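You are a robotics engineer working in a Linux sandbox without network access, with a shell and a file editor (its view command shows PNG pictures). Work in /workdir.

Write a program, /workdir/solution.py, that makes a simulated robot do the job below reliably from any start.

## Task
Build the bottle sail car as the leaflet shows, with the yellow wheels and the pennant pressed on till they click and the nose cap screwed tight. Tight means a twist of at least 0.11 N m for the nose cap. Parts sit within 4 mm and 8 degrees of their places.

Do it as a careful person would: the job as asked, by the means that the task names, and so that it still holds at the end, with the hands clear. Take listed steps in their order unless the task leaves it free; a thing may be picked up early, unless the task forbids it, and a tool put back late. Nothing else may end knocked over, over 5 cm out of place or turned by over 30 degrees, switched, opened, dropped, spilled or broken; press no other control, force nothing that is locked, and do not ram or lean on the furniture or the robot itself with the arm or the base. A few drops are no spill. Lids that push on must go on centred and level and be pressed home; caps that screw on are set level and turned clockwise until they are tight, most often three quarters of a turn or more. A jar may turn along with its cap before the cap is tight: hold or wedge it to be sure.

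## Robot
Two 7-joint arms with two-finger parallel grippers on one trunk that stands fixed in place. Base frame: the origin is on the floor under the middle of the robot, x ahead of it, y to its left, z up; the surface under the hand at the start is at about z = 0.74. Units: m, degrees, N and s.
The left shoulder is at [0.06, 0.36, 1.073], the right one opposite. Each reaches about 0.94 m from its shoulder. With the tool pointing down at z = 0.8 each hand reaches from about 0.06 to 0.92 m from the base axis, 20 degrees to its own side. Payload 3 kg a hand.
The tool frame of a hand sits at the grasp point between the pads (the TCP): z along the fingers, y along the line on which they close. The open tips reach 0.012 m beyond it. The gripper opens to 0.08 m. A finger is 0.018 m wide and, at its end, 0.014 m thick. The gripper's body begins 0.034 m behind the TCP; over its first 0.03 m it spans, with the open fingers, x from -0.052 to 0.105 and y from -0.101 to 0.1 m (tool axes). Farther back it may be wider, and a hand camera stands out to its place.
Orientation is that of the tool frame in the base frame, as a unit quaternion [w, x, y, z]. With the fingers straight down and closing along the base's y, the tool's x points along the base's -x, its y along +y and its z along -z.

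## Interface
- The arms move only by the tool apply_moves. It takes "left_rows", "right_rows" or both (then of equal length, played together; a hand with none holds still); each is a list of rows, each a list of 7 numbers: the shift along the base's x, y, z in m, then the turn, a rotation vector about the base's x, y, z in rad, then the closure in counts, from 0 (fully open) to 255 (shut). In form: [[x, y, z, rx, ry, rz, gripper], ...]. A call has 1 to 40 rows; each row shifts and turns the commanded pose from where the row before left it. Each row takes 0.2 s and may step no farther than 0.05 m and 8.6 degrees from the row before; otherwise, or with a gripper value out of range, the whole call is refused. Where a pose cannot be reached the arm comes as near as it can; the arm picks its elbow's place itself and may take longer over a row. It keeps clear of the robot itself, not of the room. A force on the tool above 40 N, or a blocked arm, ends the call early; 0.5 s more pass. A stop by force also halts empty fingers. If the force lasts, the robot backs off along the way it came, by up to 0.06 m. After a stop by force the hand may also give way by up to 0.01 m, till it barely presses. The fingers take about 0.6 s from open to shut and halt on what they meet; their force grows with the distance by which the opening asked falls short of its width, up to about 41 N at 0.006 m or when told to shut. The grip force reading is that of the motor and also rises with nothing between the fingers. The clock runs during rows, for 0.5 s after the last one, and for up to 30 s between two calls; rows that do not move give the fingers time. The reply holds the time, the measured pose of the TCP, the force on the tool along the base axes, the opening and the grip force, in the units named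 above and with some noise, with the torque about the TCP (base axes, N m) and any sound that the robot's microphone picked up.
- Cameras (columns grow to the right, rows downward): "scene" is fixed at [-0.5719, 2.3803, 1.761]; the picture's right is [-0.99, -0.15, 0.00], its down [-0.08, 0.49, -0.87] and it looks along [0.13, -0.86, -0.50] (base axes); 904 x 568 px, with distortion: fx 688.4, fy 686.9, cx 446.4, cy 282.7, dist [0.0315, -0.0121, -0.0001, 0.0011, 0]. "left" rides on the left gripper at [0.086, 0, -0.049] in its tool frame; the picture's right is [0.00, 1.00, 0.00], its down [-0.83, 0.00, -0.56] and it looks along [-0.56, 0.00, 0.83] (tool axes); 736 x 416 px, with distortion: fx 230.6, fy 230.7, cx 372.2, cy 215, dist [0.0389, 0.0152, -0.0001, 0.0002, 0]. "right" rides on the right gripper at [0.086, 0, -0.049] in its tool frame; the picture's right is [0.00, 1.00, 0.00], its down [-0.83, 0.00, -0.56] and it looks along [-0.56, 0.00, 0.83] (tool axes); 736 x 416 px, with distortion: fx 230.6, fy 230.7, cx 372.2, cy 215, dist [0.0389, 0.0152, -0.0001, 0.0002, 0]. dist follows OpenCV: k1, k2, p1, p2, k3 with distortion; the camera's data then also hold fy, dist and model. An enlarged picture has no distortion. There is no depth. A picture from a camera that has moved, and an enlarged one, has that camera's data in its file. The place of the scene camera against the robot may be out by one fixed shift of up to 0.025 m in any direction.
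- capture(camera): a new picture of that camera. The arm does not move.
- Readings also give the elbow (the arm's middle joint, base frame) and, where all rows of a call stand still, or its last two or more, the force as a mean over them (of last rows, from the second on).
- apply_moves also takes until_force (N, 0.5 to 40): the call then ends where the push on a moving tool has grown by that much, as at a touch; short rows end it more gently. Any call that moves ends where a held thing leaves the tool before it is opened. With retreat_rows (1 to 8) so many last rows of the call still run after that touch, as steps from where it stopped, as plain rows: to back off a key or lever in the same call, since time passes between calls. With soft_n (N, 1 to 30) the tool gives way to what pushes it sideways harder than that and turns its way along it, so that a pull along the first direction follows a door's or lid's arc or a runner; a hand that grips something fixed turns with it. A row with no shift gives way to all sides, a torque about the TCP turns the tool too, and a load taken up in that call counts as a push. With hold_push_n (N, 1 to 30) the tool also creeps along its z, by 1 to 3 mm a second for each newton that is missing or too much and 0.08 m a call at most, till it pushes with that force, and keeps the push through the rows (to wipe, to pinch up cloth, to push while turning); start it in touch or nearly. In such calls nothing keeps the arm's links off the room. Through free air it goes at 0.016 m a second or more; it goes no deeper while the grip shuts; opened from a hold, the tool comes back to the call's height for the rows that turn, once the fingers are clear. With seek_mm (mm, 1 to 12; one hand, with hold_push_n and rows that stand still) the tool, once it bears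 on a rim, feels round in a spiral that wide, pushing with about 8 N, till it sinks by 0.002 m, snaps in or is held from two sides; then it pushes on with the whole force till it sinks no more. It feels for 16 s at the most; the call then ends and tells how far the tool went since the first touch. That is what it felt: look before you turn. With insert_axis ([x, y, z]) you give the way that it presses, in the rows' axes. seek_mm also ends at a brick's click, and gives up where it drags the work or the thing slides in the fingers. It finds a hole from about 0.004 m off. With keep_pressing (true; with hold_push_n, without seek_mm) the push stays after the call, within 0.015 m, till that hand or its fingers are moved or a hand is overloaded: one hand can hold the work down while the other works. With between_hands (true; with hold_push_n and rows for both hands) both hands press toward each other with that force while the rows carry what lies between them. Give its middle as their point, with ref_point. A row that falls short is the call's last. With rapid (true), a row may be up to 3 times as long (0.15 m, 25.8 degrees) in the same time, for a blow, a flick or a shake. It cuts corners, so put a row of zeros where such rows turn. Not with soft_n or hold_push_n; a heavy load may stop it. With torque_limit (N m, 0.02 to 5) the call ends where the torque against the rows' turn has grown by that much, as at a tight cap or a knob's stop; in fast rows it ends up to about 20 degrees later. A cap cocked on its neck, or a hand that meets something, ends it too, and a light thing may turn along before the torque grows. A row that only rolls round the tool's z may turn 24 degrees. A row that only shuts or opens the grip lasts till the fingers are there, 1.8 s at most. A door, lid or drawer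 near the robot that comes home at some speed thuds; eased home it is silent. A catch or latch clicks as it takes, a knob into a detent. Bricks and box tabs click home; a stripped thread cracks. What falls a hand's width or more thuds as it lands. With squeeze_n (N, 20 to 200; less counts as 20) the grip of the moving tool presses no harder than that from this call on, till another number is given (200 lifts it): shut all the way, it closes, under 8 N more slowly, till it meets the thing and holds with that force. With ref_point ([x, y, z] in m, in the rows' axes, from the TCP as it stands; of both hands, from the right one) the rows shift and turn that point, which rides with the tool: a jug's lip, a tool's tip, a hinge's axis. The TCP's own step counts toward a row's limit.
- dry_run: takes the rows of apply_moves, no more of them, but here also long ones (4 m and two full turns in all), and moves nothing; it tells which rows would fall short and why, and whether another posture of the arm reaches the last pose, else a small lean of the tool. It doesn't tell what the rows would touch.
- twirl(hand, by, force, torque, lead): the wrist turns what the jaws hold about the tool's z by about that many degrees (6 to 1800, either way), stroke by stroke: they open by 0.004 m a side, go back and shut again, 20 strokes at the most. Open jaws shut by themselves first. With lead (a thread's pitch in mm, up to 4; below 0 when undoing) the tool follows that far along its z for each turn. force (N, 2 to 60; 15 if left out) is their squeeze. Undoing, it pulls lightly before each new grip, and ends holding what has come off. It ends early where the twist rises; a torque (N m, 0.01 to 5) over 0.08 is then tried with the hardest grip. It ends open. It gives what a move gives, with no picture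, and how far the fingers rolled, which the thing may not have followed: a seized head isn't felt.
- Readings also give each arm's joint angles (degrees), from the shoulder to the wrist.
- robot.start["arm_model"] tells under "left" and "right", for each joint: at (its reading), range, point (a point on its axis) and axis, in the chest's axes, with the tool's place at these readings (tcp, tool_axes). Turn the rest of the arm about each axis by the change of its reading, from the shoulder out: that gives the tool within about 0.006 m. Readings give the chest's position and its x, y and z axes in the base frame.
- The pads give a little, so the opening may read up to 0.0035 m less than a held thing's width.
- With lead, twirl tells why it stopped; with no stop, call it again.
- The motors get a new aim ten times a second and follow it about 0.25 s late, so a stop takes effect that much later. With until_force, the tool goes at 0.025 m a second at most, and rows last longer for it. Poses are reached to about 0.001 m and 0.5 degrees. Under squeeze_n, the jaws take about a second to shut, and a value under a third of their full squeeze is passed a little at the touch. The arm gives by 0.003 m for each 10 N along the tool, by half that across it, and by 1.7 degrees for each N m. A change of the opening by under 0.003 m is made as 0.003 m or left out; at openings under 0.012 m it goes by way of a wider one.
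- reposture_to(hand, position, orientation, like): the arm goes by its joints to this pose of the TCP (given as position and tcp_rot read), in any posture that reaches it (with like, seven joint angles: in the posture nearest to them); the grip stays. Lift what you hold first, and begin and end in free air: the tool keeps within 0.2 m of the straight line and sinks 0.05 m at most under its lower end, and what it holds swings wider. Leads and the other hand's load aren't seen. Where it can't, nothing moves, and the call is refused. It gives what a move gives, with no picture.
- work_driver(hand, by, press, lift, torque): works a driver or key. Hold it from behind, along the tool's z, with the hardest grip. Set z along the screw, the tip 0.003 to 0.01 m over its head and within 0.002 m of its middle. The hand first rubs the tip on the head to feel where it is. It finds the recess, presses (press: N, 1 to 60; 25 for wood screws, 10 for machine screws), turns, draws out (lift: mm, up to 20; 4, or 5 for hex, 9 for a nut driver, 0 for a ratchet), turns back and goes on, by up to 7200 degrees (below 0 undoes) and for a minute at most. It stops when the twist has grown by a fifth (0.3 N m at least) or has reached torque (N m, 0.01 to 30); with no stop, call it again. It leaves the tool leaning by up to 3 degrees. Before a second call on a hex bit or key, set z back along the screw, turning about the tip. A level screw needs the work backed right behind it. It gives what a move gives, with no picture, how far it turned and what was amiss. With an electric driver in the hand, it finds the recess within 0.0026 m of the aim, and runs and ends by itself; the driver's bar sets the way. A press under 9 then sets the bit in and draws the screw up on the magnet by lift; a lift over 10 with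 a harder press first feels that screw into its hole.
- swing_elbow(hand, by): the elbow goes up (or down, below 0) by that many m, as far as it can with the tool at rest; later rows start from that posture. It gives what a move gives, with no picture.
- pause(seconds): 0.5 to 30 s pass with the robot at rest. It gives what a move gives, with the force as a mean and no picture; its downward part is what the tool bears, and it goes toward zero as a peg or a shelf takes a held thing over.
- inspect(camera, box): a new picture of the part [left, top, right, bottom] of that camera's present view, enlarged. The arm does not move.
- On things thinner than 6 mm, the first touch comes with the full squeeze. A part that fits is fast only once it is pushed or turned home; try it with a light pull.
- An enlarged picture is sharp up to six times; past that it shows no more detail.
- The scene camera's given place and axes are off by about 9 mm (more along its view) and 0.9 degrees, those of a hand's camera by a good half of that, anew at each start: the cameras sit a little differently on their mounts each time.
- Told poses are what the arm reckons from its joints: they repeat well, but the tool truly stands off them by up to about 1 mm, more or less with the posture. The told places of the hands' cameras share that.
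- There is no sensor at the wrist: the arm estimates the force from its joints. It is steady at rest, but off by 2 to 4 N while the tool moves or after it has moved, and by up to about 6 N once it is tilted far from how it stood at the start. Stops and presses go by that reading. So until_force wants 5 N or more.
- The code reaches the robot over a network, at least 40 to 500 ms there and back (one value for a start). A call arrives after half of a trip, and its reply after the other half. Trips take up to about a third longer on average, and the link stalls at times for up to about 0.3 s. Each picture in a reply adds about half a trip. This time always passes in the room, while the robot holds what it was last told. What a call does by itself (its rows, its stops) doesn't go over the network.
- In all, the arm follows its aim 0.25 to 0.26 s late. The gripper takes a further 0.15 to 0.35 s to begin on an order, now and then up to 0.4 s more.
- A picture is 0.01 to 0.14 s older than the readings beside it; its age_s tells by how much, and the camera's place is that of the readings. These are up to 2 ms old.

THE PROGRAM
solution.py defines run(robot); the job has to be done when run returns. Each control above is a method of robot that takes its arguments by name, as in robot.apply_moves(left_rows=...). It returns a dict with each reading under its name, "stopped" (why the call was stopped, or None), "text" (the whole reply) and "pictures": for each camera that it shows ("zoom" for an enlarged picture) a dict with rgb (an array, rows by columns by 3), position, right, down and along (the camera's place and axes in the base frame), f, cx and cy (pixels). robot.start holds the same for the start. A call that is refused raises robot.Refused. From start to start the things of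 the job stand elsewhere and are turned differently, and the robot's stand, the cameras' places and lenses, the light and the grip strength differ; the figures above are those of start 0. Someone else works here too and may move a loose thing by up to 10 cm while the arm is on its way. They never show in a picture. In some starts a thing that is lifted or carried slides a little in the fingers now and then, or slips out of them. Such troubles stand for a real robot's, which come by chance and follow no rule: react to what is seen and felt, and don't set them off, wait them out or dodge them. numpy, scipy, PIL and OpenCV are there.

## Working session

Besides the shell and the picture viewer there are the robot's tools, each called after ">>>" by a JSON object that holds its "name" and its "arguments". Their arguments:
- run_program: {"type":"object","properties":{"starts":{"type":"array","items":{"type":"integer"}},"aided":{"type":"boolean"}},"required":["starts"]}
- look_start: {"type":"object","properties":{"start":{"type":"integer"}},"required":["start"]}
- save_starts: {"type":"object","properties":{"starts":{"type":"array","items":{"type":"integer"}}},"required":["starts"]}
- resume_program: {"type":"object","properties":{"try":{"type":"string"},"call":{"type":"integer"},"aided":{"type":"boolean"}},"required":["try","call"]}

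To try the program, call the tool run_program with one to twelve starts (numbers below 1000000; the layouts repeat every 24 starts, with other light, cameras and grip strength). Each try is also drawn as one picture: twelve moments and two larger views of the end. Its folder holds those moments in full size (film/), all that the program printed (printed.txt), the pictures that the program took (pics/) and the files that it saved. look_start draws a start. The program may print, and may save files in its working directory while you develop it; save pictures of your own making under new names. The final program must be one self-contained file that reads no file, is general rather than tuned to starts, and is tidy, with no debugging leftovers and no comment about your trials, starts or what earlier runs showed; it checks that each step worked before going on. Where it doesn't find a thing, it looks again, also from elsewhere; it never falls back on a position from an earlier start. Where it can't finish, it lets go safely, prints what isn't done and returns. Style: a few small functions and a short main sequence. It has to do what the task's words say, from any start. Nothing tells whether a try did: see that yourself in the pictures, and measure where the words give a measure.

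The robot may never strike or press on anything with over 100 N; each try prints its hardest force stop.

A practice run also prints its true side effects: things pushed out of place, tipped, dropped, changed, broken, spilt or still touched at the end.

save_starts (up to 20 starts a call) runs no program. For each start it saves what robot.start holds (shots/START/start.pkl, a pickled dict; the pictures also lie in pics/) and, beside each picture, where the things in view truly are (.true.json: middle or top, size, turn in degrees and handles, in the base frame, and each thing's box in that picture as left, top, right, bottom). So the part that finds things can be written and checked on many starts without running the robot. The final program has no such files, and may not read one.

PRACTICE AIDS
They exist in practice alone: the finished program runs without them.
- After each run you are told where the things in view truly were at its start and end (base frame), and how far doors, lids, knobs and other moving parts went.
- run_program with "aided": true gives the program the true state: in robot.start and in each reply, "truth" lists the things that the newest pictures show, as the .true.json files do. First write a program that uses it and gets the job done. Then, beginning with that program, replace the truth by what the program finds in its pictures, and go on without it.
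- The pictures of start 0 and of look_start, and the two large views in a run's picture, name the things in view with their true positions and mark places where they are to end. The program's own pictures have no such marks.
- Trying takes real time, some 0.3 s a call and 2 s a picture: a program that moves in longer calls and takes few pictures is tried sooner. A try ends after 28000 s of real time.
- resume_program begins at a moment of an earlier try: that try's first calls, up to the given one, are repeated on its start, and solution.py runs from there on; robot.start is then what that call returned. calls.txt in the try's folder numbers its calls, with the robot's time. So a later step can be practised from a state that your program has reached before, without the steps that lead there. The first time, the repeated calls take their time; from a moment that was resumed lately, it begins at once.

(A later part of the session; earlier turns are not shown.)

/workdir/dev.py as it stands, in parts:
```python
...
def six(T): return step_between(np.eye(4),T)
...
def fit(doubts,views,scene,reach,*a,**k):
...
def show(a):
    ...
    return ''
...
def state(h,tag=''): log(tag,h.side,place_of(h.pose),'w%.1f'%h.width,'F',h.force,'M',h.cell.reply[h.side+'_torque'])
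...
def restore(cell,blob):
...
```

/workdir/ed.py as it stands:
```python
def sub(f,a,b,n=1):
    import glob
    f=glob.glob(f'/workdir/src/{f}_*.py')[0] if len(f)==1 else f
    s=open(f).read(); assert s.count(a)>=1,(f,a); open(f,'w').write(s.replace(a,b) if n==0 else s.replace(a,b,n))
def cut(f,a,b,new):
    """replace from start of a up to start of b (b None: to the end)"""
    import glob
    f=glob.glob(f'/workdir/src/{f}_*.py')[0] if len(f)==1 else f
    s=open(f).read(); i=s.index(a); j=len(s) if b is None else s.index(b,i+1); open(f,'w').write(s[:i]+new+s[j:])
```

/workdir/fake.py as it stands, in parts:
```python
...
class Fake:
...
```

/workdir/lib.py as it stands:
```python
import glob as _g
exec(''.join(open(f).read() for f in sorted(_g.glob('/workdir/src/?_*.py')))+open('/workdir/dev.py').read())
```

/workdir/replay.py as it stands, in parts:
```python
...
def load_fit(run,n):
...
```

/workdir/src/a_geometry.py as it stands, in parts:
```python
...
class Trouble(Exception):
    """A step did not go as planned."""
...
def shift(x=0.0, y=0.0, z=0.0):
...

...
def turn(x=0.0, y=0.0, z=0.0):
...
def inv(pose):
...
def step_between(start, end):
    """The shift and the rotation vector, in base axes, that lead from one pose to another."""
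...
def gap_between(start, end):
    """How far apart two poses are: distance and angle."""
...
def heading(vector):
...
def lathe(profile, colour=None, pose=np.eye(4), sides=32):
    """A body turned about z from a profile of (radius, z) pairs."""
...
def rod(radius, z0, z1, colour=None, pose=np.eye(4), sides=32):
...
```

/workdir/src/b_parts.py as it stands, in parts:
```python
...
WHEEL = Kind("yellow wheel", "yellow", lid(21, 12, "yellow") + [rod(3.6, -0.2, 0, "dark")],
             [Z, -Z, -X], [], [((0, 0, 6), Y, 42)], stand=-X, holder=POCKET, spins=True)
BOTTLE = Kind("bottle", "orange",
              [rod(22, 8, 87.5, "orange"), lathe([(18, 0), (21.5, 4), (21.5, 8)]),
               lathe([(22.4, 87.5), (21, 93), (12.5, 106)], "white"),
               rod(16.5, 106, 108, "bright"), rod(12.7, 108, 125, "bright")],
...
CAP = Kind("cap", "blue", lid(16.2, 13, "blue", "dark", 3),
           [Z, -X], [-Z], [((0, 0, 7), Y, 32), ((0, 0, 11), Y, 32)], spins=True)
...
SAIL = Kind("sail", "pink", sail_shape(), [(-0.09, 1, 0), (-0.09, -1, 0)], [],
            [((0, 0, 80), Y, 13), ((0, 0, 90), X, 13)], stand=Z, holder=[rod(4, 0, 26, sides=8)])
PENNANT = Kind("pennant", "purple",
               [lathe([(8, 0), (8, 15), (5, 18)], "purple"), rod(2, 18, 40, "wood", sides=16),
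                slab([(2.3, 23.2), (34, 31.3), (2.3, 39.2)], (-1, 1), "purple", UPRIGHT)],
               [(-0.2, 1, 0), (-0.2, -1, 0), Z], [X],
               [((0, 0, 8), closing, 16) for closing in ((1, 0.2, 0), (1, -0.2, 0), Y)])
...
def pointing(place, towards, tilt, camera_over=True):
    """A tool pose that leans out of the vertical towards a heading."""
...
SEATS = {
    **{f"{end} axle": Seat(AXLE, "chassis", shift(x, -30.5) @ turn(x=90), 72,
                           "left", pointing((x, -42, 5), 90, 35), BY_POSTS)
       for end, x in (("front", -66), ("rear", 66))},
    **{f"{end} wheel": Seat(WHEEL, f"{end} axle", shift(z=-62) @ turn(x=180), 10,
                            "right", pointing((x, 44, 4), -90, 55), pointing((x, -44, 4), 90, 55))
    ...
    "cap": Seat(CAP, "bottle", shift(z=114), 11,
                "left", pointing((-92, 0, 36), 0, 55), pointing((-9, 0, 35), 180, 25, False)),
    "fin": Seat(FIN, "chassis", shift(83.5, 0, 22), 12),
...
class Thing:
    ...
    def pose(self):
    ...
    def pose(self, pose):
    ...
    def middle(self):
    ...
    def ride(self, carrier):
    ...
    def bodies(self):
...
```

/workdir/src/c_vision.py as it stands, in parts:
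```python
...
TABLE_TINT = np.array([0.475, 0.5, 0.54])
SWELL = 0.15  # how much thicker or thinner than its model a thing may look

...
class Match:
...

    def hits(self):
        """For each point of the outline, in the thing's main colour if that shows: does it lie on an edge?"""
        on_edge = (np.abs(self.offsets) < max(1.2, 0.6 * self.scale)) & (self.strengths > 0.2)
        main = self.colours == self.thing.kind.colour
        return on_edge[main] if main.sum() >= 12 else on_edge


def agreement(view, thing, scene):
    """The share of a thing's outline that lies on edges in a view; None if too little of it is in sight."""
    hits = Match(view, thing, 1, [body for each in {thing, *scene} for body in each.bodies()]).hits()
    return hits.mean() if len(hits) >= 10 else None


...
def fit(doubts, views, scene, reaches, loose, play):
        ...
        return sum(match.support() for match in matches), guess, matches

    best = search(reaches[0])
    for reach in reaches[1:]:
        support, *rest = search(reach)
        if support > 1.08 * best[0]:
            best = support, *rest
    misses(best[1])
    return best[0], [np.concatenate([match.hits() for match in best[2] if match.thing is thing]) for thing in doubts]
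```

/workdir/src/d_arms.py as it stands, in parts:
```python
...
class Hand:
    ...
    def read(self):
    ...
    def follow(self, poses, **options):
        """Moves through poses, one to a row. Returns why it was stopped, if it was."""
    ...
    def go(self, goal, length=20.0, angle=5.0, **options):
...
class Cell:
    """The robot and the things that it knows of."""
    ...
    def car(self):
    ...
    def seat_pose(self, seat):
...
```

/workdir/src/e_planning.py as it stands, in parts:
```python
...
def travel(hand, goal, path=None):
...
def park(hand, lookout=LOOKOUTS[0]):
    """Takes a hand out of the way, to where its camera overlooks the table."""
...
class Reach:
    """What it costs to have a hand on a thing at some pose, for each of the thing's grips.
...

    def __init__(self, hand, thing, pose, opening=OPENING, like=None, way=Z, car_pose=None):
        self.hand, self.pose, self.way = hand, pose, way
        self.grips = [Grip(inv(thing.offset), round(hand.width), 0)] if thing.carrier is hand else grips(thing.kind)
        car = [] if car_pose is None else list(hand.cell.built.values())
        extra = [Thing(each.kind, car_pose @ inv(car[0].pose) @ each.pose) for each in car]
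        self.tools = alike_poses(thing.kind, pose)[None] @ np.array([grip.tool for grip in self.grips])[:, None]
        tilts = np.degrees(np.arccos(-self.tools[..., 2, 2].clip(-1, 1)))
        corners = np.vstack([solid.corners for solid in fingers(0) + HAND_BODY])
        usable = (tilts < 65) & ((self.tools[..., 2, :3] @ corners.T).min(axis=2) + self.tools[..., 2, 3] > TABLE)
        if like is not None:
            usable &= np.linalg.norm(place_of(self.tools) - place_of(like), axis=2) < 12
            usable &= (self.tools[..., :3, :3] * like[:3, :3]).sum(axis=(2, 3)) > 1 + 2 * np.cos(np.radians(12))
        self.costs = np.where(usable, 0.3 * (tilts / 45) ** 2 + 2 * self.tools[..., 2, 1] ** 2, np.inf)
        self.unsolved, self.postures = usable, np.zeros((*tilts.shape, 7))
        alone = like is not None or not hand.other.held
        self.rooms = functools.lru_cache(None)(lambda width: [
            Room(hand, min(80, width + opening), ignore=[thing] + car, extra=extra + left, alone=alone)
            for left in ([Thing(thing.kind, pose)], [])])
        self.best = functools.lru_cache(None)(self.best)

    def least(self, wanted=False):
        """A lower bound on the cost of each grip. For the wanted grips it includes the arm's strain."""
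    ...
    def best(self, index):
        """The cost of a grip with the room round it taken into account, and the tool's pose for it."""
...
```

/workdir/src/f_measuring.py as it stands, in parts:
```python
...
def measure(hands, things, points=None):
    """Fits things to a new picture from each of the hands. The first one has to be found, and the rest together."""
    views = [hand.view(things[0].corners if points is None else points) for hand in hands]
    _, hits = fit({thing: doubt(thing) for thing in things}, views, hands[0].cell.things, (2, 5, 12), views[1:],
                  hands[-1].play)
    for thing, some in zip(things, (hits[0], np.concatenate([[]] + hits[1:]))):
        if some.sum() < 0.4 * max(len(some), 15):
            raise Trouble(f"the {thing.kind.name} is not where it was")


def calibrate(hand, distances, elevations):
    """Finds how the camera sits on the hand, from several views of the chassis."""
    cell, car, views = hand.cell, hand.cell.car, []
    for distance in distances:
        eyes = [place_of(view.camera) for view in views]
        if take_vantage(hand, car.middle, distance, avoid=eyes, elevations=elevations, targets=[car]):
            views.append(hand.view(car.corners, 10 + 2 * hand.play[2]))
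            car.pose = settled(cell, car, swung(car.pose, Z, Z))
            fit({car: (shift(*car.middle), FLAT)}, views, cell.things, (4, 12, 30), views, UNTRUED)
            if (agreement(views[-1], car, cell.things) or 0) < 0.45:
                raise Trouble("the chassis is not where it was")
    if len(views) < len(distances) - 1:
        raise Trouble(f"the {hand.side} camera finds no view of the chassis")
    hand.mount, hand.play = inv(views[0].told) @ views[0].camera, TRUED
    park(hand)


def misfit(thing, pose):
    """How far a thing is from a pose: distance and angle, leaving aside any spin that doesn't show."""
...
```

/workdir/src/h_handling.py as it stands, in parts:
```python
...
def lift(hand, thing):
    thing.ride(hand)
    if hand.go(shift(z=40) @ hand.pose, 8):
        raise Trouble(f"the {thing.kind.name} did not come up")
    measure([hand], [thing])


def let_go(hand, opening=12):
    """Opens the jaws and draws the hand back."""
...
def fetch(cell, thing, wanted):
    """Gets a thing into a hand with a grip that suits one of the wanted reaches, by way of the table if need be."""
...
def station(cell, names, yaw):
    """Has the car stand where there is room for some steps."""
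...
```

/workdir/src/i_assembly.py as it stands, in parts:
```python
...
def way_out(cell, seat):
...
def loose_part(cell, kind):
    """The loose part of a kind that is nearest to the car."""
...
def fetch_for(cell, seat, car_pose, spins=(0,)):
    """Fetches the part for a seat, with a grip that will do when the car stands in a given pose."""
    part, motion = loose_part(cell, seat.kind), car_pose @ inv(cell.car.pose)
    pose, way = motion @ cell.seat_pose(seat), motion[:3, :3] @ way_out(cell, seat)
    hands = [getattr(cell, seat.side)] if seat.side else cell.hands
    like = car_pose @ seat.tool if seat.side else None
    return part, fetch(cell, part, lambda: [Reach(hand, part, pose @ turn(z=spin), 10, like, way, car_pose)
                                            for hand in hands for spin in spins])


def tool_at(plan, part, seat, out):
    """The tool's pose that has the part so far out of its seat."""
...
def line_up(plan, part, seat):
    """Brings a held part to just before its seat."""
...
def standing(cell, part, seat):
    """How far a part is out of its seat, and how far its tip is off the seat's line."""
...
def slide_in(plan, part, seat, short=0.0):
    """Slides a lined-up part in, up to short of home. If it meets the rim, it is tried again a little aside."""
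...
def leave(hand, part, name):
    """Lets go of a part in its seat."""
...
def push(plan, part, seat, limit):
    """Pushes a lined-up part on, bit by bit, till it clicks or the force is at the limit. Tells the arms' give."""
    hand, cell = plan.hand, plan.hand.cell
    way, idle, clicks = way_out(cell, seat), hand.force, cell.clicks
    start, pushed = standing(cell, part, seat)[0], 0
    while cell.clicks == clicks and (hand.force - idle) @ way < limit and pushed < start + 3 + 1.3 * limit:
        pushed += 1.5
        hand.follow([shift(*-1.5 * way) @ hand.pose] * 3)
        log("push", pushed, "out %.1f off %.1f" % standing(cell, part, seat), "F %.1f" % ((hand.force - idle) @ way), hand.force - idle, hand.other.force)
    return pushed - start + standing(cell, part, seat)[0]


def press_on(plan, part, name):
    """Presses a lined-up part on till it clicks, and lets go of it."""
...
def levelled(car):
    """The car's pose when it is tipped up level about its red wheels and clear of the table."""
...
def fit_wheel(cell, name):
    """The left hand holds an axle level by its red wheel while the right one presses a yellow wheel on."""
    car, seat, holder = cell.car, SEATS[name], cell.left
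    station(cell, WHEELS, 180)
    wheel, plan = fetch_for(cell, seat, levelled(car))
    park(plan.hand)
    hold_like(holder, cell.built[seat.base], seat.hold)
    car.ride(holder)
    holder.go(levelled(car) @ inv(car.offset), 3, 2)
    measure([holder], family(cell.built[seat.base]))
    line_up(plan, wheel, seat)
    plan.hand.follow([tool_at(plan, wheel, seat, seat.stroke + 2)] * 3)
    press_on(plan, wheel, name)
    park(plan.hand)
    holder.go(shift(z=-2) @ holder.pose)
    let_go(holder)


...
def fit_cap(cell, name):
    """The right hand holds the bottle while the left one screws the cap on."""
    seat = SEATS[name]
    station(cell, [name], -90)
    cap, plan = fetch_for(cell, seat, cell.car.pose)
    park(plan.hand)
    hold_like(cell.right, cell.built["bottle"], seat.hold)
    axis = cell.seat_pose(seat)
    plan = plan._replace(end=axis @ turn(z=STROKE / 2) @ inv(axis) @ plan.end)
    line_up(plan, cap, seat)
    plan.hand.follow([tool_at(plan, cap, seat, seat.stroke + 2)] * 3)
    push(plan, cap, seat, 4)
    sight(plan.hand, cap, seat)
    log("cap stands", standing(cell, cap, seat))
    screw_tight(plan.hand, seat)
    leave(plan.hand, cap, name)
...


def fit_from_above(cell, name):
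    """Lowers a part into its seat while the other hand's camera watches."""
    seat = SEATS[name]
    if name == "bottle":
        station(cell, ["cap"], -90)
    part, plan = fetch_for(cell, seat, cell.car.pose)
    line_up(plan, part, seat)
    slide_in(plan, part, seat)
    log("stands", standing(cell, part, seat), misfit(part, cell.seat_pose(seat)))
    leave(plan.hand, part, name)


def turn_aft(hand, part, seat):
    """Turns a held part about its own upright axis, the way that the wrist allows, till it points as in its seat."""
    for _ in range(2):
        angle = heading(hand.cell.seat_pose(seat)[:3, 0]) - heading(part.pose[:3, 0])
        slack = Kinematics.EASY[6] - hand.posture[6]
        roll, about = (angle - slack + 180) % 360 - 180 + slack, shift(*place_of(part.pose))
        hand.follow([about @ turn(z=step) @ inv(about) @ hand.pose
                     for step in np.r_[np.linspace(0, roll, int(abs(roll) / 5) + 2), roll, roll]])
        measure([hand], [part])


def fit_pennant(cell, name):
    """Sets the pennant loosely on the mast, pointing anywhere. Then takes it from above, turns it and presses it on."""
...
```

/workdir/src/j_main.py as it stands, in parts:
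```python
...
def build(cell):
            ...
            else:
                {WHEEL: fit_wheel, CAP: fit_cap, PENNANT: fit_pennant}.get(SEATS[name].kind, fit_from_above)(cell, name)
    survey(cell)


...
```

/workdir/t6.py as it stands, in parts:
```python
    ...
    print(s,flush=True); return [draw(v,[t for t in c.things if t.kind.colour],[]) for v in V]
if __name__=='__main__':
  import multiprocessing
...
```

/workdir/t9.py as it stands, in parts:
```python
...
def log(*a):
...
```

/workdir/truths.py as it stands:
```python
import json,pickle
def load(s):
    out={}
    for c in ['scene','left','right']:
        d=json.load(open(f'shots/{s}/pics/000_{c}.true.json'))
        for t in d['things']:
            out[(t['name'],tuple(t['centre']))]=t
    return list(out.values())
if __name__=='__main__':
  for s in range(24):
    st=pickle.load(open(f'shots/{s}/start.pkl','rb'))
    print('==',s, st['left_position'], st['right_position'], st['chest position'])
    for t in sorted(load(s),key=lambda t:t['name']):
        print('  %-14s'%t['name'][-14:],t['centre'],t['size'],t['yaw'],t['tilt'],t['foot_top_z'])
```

View /tmp/m.png

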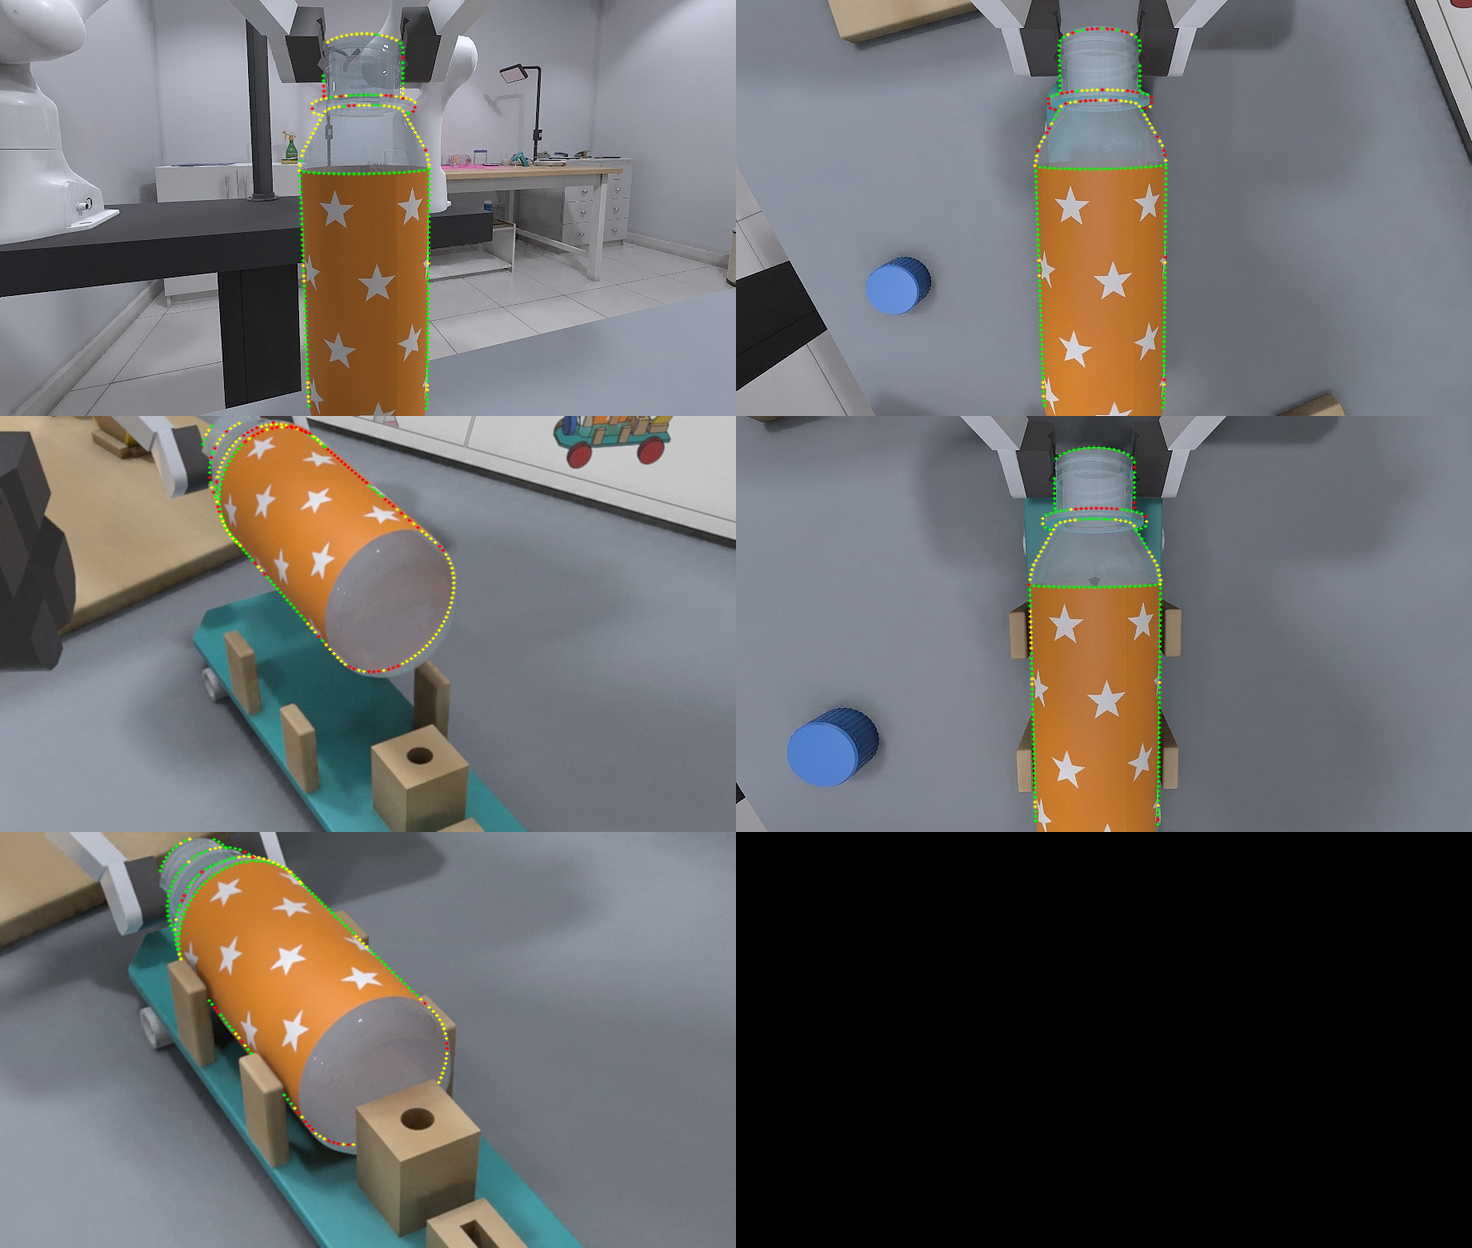

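```bash
cd /workdir; python - <<'E'
from ed import *
sub('b','''[rod(22, 8, 87.5, "orange"), lathe([(18, 0), (21.5, 4), (21.5, 8)]),
               lathe([(22.4, 87.5), (21, 93)''','''[rod(21.6, 8, 87.5, "orange"), lathe([(18, 0), (21.3, 4), (21.7, 8)], "white"),
               lathe([(22, 87.5), (20.8, 93)''')
sub('c','SWELL = 0.15','SWELL = 0.25')
cut('c','    def hits(self):','def agreement','''    def hits(self, colour=None):
        """For each point of the outline, or of its part in one colour: does it lie on an edge?"""
        on_edge = (np.abs(self.offsets) < max(1.2, 0.6 * self.scale)) & (self.strengths > 0.2)
        some = self.colours == colour
        return on_edge[some] if some.sum() >= 12 else on_edge


''')
sub('c','for body in each.bodies()]).hits()','for body in each.bodies()]).hits(thing.kind.colour)')
sub('c','''    return best[0], [np.concatenate([match.hits() for match in best[2] if match.thing is thing]) for thing in doubts]''','''    return best[0], [max((np.concatenate([match.hits(colour) for match in best[2] if match.thing is thing])
                          for colour in (thing.kind.colour, None)), key=lambda hits: hits.sum() / (len(hits) + 5))
                     for thing in doubts]''')
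cut('f','    for thing, some in zip(','def calibrate','''    own, rest = hits[0], np.concatenate([[]] + hits[1:])
    for thing, missing in zip(things, (own.sum() < 0.38 * max(len(own), 15), rest.sum() < 0.4 * len(rest) - 5)):
        if missing:
            raise Trouble(f"the {thing.kind.name} is not where it was")


''')
E
cat > /tmp/rb.py <<'E'
import os; os.chdir('/workdir'); import sys; sys.path.insert(0,'.')
from replay import *
for run,ns in (('024_start73',(43,44,45,46,47,48)),('024_start80',(36,37,41,42,44)),('022_start52',(85,70,75,77,79))):
    for n in ns:
        T,D,V,a=load_fit(run,n)
        t=list(D)[0]; b=t.pose
        s,h=fit(D,V,T,*a); print(run,n,t.kind.name,'%.3f'%s,h[0].mean().round(2),len(h[0]),step_between(b,t.pose), six(inv(list(D)[-1].pose)@t.pose)[:3])
E
OMP_NUM_THREADS=1 python /tmp/rb.py
cat > dbg.py <<'E'
# dbg.py layout state.pkl seatname : why is there no grip?
import sys
exec(open('fake.py').read()); exec(open('tw.py').read())
def setup(n,f):
    r=Fake(n); r.n=n; cell=Cell(r); r.cell=cell
    b=open(f,'rb').read(); restore(cell,base64.b64encode(b)); cell.reply=r.r=pickle.loads(b)['reply']
    for h in cell.hands: h.read()
    return cell
def report(tag,R):
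    a=np.isfinite(R.least()).sum(); b=np.isfinite(R.least(True)); ok=[i for i in np.where(b)[0] if R.best(i)[0]<np.inf]
    print('  ',tag,R.hand.side,'grips',len(R.grips),'tilt',a,'ik',b.sum(),'room',len(ok)); return set(ok)
if __name__=='__main__':
  for spec in sys.argv[1:]:
    n,name,*f=spec.split(':'); cell=setup(int(n),f[0] if f else f'/tmp/fs/{n}_{name}.pkl'); seat=SEATS[name]
    part=loose_part(cell,seat.kind); print(spec,part.middle.round(),'up',part.pose[2,:3].round(2).tolist(),'axis h',round(heading(part.pose[:3,2])),'car',show(cell.car.pose))
    print('   near:',[(t.kind.name,int(cKDTree(t.skin).query(part.skin)[0].min())) for t in cell.things if t is not part and cKDTree(t.skin).query(part.skin)[0].min()<130])
    S={h:report('start',Reach(h,part,part.pose)) for h in cell.hands}
    for h in ([getattr(cell,seat.side)] if seat.side else cell.hands):
        E=set()
        for spin in (range(0,360,60) if name=='pennant' else (0,)):
            R=Reach(h,part,cell.seat_pose(seat)@turn(z=spin),10,cell.car.pose@seat.tool if seat.side else None,way_out(cell,seat),cell.car.pose)
            if name=='pennant': b=np.isfinite(R.least(True)); E|={i for i in np.where(b)[0] if R.best(i)[0]<np.inf}
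            else: E|=report('end',R)
        print('   ends',h.side,len(E),'common',len(E&S[h]))
E
OMP_NUM_THREADS=1 python dbg.py 1:cap:runs/024_start73/state_cap.pkl 6:cap:runs/024_start78/state_cap.pkl 5:cap 7:cap 19:cap 3:pennant 9:pennant 14:pennant 18:pennant 22:pennant 4:pennant:runs/022_start52/state_pennant.pkl
```

```text
024_start73 43 bottle 0.525 0.91 105 [-0.  -0.1 -0.5 -0.   0.  -4.7] [0. 0. 0.]
024_start73 44 bottle 0.520 0.86 96 [-1.1 -0.1 -0.2  0.4 -0.3 -0.1] [-0.  0.  0.]
024_start73 45 bottle 1.848 0.83 206 [ 1.1 -1.5  3.3 -0.5 -1.8  0.1] [36.6  1.4 75.4]
024_start73 46 bottle 2.033 0.82 210 [-0.4 -0.2  4.1 -1.2 -0.7 -0.1] [37.4  0.2 67.7]
024_start73 47 bottle 2.472 0.8 215 [ 0.1  0.2  1.5 -0.3  0.3 -0.1] [36.5  0.1 54.8]
024_start73 48 bottle 2.367 0.69 197 [-1.9  0.7  5.4 -2.1  1.5 -0.6] [37.1 -1.1 36.1]
024_start80 36 bottle 0.439 0.68 79 [-1.7 -3.   1.  -0.2  0.2 -1.1] [0. 0. 0.]
024_start80 37 bottle 0.374 0.49 290 [-1.6 -0.1  0.9  0.2  0.   0.3] [-0.  0.  0.]
024_start80 41 bottle 0.318 0.56 78 [-0.2 -0.9  1.2 -0.1 -0.3  0.6] [0. 0. 0.]
024_start80 42 bottle 0.357 0.44 78 [ 0.8 -0.8  1.5  0.1 -0.6 -0. ] [0. 0. 0.]
024_start80 44 bottle 0.448 0.52 392 [ 0.   0.1  0.5 -0.1 -0.5  0.1] [ 0. -0.  0.]
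022_start52 85 bottle 0.521 0.68 418 [-0.8  1.   0.2  0.2 -0.5  1.1] [0. 0. 0.]
022_start52 70 yellow wheel 3.090 0.83 485 [-0.3 -0.1 -0.8 -0.4 -0.5 -0.2] [66.2 45.6 -1.5]
022_start52 75 yellow wheel 0.558 0.7 360 [-0.6  1.5  0.9  0.6  0.3  0.4] [-0. -0. -0.]
022_start52 77 axle 1.264 0.7 176 [-1.2  3.5  0.7  0.9 -0.3  0.1] [-65.9 -36.   -0.1]
022_start52 79 yellow wheel 2.876 0.88 197 [ 0.1  0.3 -0.4 -1.2  0.1  0.2] [-66.2  53.1  -0.2]
1:cap:runs/024_start73/state_cap.pkl [556.  20. 746.] up [0.0, -0.01, 1.0] axis h 90 car pose[684.   0. 748.] h-112
   near: [('chassis', 82), ('bottle', 92), ('pennant', 103)]
   start left grips 504 tilt 42 ik 42 room 35
   start right grips 504 tilt 42 ik 42 room 35
   end left grips 504 tilt 28 ik 28 room 24
   ends left 24 common 0
6:cap:runs/024_start78/state_cap.pkl [680. 519. 747.] up [-0.0, -0.0, 1.0] axis h 85 car pose[663.  45. 747.] h-94
   near: [('parts board', 60), ('axle', 113), ('axle holder', 106), ('yellow wheel', 97), ('yellow wheel holder', 96)]
   start left grips 504 tilt 44 ik 44 room 37
   start right grips 504 tilt 44 ik 0 room 0
   end left grips 504 tilt 28 ik 28 room 24
   ends left 24 common 0
5:cap [902. 514. 747.] up [0.0, 0.0, 1.0] axis h 0 car pose[680. 100. 760.] h-105
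   near: [('yellow wheel holder', 106)]
   start left grips 504 tilt 44 ik 13 room 12
   start right grips 504 tilt 44 ik 0 room 0
   end left grips 504 tilt 28 ik 28 room 17
   ends left 17 common 0
7:cap [873.  20. 747.] up [0.0, 0.0, 1.0] axis h 0 car pose[680.  60. 760.] h-105
   near: [('parts board', 124)]
   start left grips 504 tilt 44 ik 4 room 0
   start right grips 504 tilt 44 ik 0 room 0
   end left grips 504 tilt 28 ik 28 room 27
   ends left 27 common 0
19:cap [605.  -6. 747.] up [0.0, 0.0, 1.0] axis h 0 car pose[660. 160. 760.] h-105
   near: [('chassis', 60), ('axle', 74), ('bottle', 123), ('yellow wheel', 81), ('parts board', 101)]
   start left grips 504 tilt 44 ik 44 room 37
   start right grips 504 tilt 44 ik 44 room 37
   end left grips 504 tilt 28 ik 28 room 23
   ends left 23 common 0
3:pennant [ 644. -126.  745.] up [-0.2, 0.98, 0.0] axis h 118 car pose[680.  20. 760.] h-105
   near: [('chassis', 31), ('axle', 50), ('bottle', 92), ('mast', 77), ('sail', 91), ('fin', 39), ('fin holder', 53), ('yellow wheel', 50), ('parts board', 1)]
   start left grips 1220 tilt 32 ik 11 room 0
   start right grips 1220 tilt 32 ik 32 room 0
   ends left 284 common 0
   ends right 284 common 0
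9:pennant [573.  20. 745.] up [-0.2, 0.98, 0.0] axis h 133 car pose[680.  60. 760.] h-105
   near: [('chassis', 35), ('axle', 22), ('axle', 103), ('bottle', 62), ('mast', 65), ('sail', 102), ('fin', 68), ('yellow wheel', 96)]
   start left grips 1220 tilt 32 ik 29 room 0
   start right grips 1220 tilt 32 ik 32 room 0
   ends left 284 common 0
   ends right 284 common 0
14:pennant [ 778. -355.  745.] up [-0.2, 0.98, 0.0] axis h -160 car pose[680. 100. 761.] h-105
   near: [('mast holder', 36), ('parts board', 4)]
   start left grips 1220 tilt 32 ik 0 room 0
   start right grips 1220 tilt 32 ik 22 room 0
   ends left 284 common 0
   ends right 284 common 0
18:pennant [813. -64. 745.] up [-0.2, 0.98, 0.0] axis h 51 car pose[680. -20. 761.] h-90
   near: [('chassis', 94), ('axle', 83), ('axle', 120), ('bottle', 112), ('mast', 123), ('sail holder', 104), ('fin', 125), ('yellow wheel', 106), ('yellow wheel', 80), ('parts board', 42)]
   start left grips 1220 tilt 32 ik 0 room 0
   start right grips 1220 tilt 32 ik 5 room 0
   ends left 284 common 0
   ends right 284 common 0
22:pennant [ 814. -223.  745.] up [-0.2, 0.98, 0.0] axis h -49 car pose[680.   0. 760.] h-105
   near: [('sail holder', 59), ('parts board', 1)]
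   start left grips 1220 tilt 32 ik 0 room 0
   start right grips 1220 tilt 32 ik 29 room 0
   ends left 284 common 0
   ends right 284 common 0
4:pennant:runs/022_start52/state_pennant.pkl [ 793. -209.  746.] up [-0.03, 1.0, 0.09] axis h -109 car pose[681.  -2. 760.] h-104
   near: [('leaflet', 111), ('parts board', 5), ('chassis', 125), ('sail holder', 39), ('fin holder', 89), ('yellow wheel', 117)]
   start left grips 1220 tilt 0 ik 0 room 0
   start right grips 1220 tilt 0 ik 0 room 0
   ends left 284 common 0
   ends right 284 common 0
```

```bash
cd /workdir; python - <<'E'
from ed import *
sub('b','pointing((-92, 0, 36), 0, 55)','pointing((-94, 0, 35), 0, 70)')
sub('e','usable = (tilts < 65)','usable = (tilts < 95)')
sub('e','way=Z, car_pose=None):','way=Z, car_pose=None, cost=0.0):')
sub('e','self.costs = np.where(usable, 0.3 *','self.costs = np.where(usable, cost + 0.3 *')
sub('e','(4,2)' if False else 'np.cos(np.radians(12))','np.cos(np.radians(8))')
sub('h','''    thing.ride(hand)
    if hand.go(shift(z=40) @ hand.pose, 8):''','''    on_mast = thing.kind is SAIL and thing.carrier is not None
    thing.ride(hand)
    if hand.go(shift(z=120 if on_mast else 40) @ hand.pose, 8):''')
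sub('i','10, like, way, car_pose)\n','10, like, way, car_pose, 2 * bool(spin))\n')
sub('i','''    return part, fetch(cell, part, lambda: [Reach(hand, part, pose @ turn(z=spin), 10, like, way, car_pose, 2 * bool(spin))
                                            for hand in hands for spin in spins])''','''    return part, fetch(cell, part, lambda: [
        Reach(hand, part, pose @ turn(z=spin), 10, like, way, car_pose, 2 * bool(spin)) for hand in hands for spin in spins])''')
sub('i','''    wheel, plan = fetch_for(cell, seat, levelled(car))
    park(plan.hand)
''','''    wheel, plan = fetch_for(cell, seat, levelled(car))
    travel(plan.hand, shift(z=10) @ tool_at(plan, wheel, seat, 45))
''')
sub('i','''    cap, plan = fetch_for(cell, seat, cell.car.pose)
    park(plan.hand)
''','''    cap, plan = fetch_for(cell, seat, cell.car.pose)
    travel(plan.hand, tool_at(plan, cap, seat, 60))
''')
cut('i','def fit_from_above',None,'''def fit_from_above(cell, name):
    """Lowers a part into its seat while the other hand's camera watches.

    A part for the mast that can't be brought pointing aft is set on it pointing elsewhere, and taken anew from there.
    """
    seat, short = SEATS[name], 3 * (name == "pennant")
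    if name == "bottle":
        station(cell, ["cap"], -90)
    part, plan = fetch_for(cell, seat, cell.car.pose, range(0, 360, 30) if seat.base == "mast" else (0,))
    if gap_between(plan.pose, cell.seat_pose(seat))[1] > 15 and not part.kind.spins:
        loosely = seat._replace(pose=inv(cell.built["mast"].pose) @ plan.pose)
        line_up(plan, part, loosely)
        slide_in(plan, part, loosely, short)
        part.ride(cell.built["mast"])
        let_go(plan.hand, 10)
        part, plan = fetch_for(cell, seat, cell.car.pose)
    line_up(plan, part, seat)
    slide_in(plan, part, seat, short)
    log("stands", standing(cell, part, seat), misfit(part, cell.seat_pose(seat)))
    if short:
        press_on(plan, part, name)
    else:
        leave(plan.hand, part, name)
''')
sub('j','{WHEEL: fit_wheel, CAP: fit_cap, PENNANT: fit_pennant}','{WHEEL: fit_wheel, CAP: fit_cap}')
sub('i','''        hand.follow([shift(*-1.5 * way) @ hand.pose] * 3)
''','''        hand.follow([shift(*-step * way) @ hand.pose] * 3)
''')
sub('i','''        pushed += 1.5
''','''        step = 3 if limit > 20 and (hand.force - idle) @ way < 10 else 1.5
        pushed += step
''')
E
(OMP_NUM_THREADS=1 timeout 500 python t9.py 5 19 > /tmp/f1.txt 2>&1 &) ; OMP_NUM_THREADS=1 timeout 100 python t9.py 23 2>&1 | head -24 | cut -c1-200;  OMP_NUM_THREADS=1 timeout 300 python t9.py 7 1 2>&1 | uniq | head;  cat /tmp/f1.txt | uniq | head
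```

```text
== layout 23
   0.0 SAVED front_axle t=0.00
   7.4 make_room  [front axle rear axle rear wheel front wheel] 180
   7.4 plan_work_place  [   ] 180
   7.4   -> [pose[660.  60. 761.] h180  [bottle pennant]] (5.9s)
   7.4 fetch  bottle 
   7.4 grasp plan(left c=0.16 w=26 at [553. 159. 864.] z[-0. -0. -1.] x[ 0.  1. -0.] -> [560. 540. 864.] z[ 0. -0. -1.] x[-0.5  0.9 -0. ]) bottle
  18.8 put plan(left c=0.16 w=26 at [553. 159. 864.] z[-0. -0. -1.] x[ 0.  1. -0.] -> [560. 540. 864.] z[ 0. -0. -1.] x[-0.5  0.9 -0. ]) bottle
  26.4 let_go left
  29.2 fetch  pennant 
  29.2 grasp plan(right c=0.32 w=16 at [575.  18. 756.] z[ 0.  0. -1.] x[-0.5 -0.9 -0. ] -> [ 634. -287.  765.] z[ 0.  0. -1.] x[-0.8 -0.7 -0. ]) pennant
  45.8 put plan(right c=0.32 w=16 at [575.  18. 756.] z[ 0.  0. -1.] x[-0.5 -0.9 -0. ] -> [ 634. -287.  765.] z[ 0.  0. -1.] x[-0.8 -0.7 -0. ]) pennant
  53.0 let_go right
  55.8 fetch  chassis 
  55.8 plan_regrip  chassis  []
  55.8   -> plan(left c=1.69 w=22 at [679. -65. 773.] z[-0. -0. -1.] x[ 0.1  1.  -0. ] -> [693.  25. 773.] z[ 0.  0. -1.] x[-0.9 -0.5 -0. ]) (3.4s)
  55.8 grasp plan(left c=1.69 w=22 at [679. -65. 773.] z[-0. -0. -1.] x[ 0.1  1.  -0. ] -> [693.  25. 773.] z[ 0.  0. -1.] x[-0.9 -0.5 -0. ]) chassis
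  73.4 put plan(left c=1.69 w=22 at [679. -65. 773.] z[-0. -0. -1.] x[ 0.1  1.  -0. ] -> [693.  25. 773.] z[ 0.  0. -1.] x[-0.9 -0.5 -0. ]) chassis
  82.2 let_go left
  85.0 grasp plan(right c=1.39 w=64 at [626.  21. 780.] z[ 0.3 -0.6 -0.8] x[ 0.4 -0.7  0.6] -> [670.  30. 810.] z[-0.   0.6 -0.8] x[-0.   0.8  0.6]) chassis
 115.0 fetch  axle 
 115.0 grasp plan(left c=2.43 w=42 at [576. 340. 777.] z[ 0.5  0.2 -0.8] x[ 0.9 -0.2  0.5] -> [726. 100. 783.] z[ 0.  -0.5 -0.9] x[-0.  -0.9  0.5]) axle
 129.2 line_up plan(left c=2.43 w=42 at [576. 340. 777.] z[ 0.5  0.2 -0.8] x[ 0.9 -0.2  0.5] -> [726. 100. 783.] z[ 0.  -0.5 -0.9] x[-0.  -0.9  0.5]) axle 
 142.8 slide_in plan(left c=2.43 w=42 at [576. 340. 777.] z[ 0.5  0.2 -0.8] x[ 0.9 -0.2  0.5] -> [726. 100. 783.] z[ 0.  -0.5 -0.9] x[-0.  -0.9  0.5]) axle 
== layout 7
no grip on the cap serves; trying again
    TROUBLE no grip on the cap serves
no grip on the cap serves; trying again
    TROUBLE no grip on the cap serves
no grip on the cap serves; trying again
    TROUBLE no grip on the cap serves
no grip on the cap serves; trying again
    TROUBLE no grip on the cap serves
no grip on the cap serves; trying again
== layout 5
   built 10 sim 843 s, calls 378, cpu 94 s
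== layout 19
```

```bash
cd /workdir && ls && wc -l src/*.py && cat /tmp/f1.txt | tail -20 && ps aux | grep -c t9.py
```

```text
at.sh
dbg.py
dev.py
devlib.py
e10.py
e11.py
e12.py
e13.py
e14.py
e15.py
e4.py
e5.py
e6.py
e7.py
e8.py
e9.py
ed.py
fake.py
lg.sh
lib.py
meas.py
mk.py
mke.sh
mont.py
old
pics
rec.py
replay.py
runs
shots
solution.py
src
start0
sv.py
t1.py
t2.py
t3.py
t4.py
t5.py
t6.py
t7.py
t8.py
t9.py
truths.py
tw.py
  144 src/a_geometry.py
  161 src/b_parts.py
  221 src/c_vision.py
  215 src/d_arms.py
  340 src/e_planning.py
   66 src/f_measuring.py
  191 src/g_finding.py
  143 src/h_handling.py
  216 src/i_assembly.py
   57 src/j_main.py
 1754 total
== layout 5
   built 10 sim 843 s, calls 378, cpu 94 s
== layout 19
3
```

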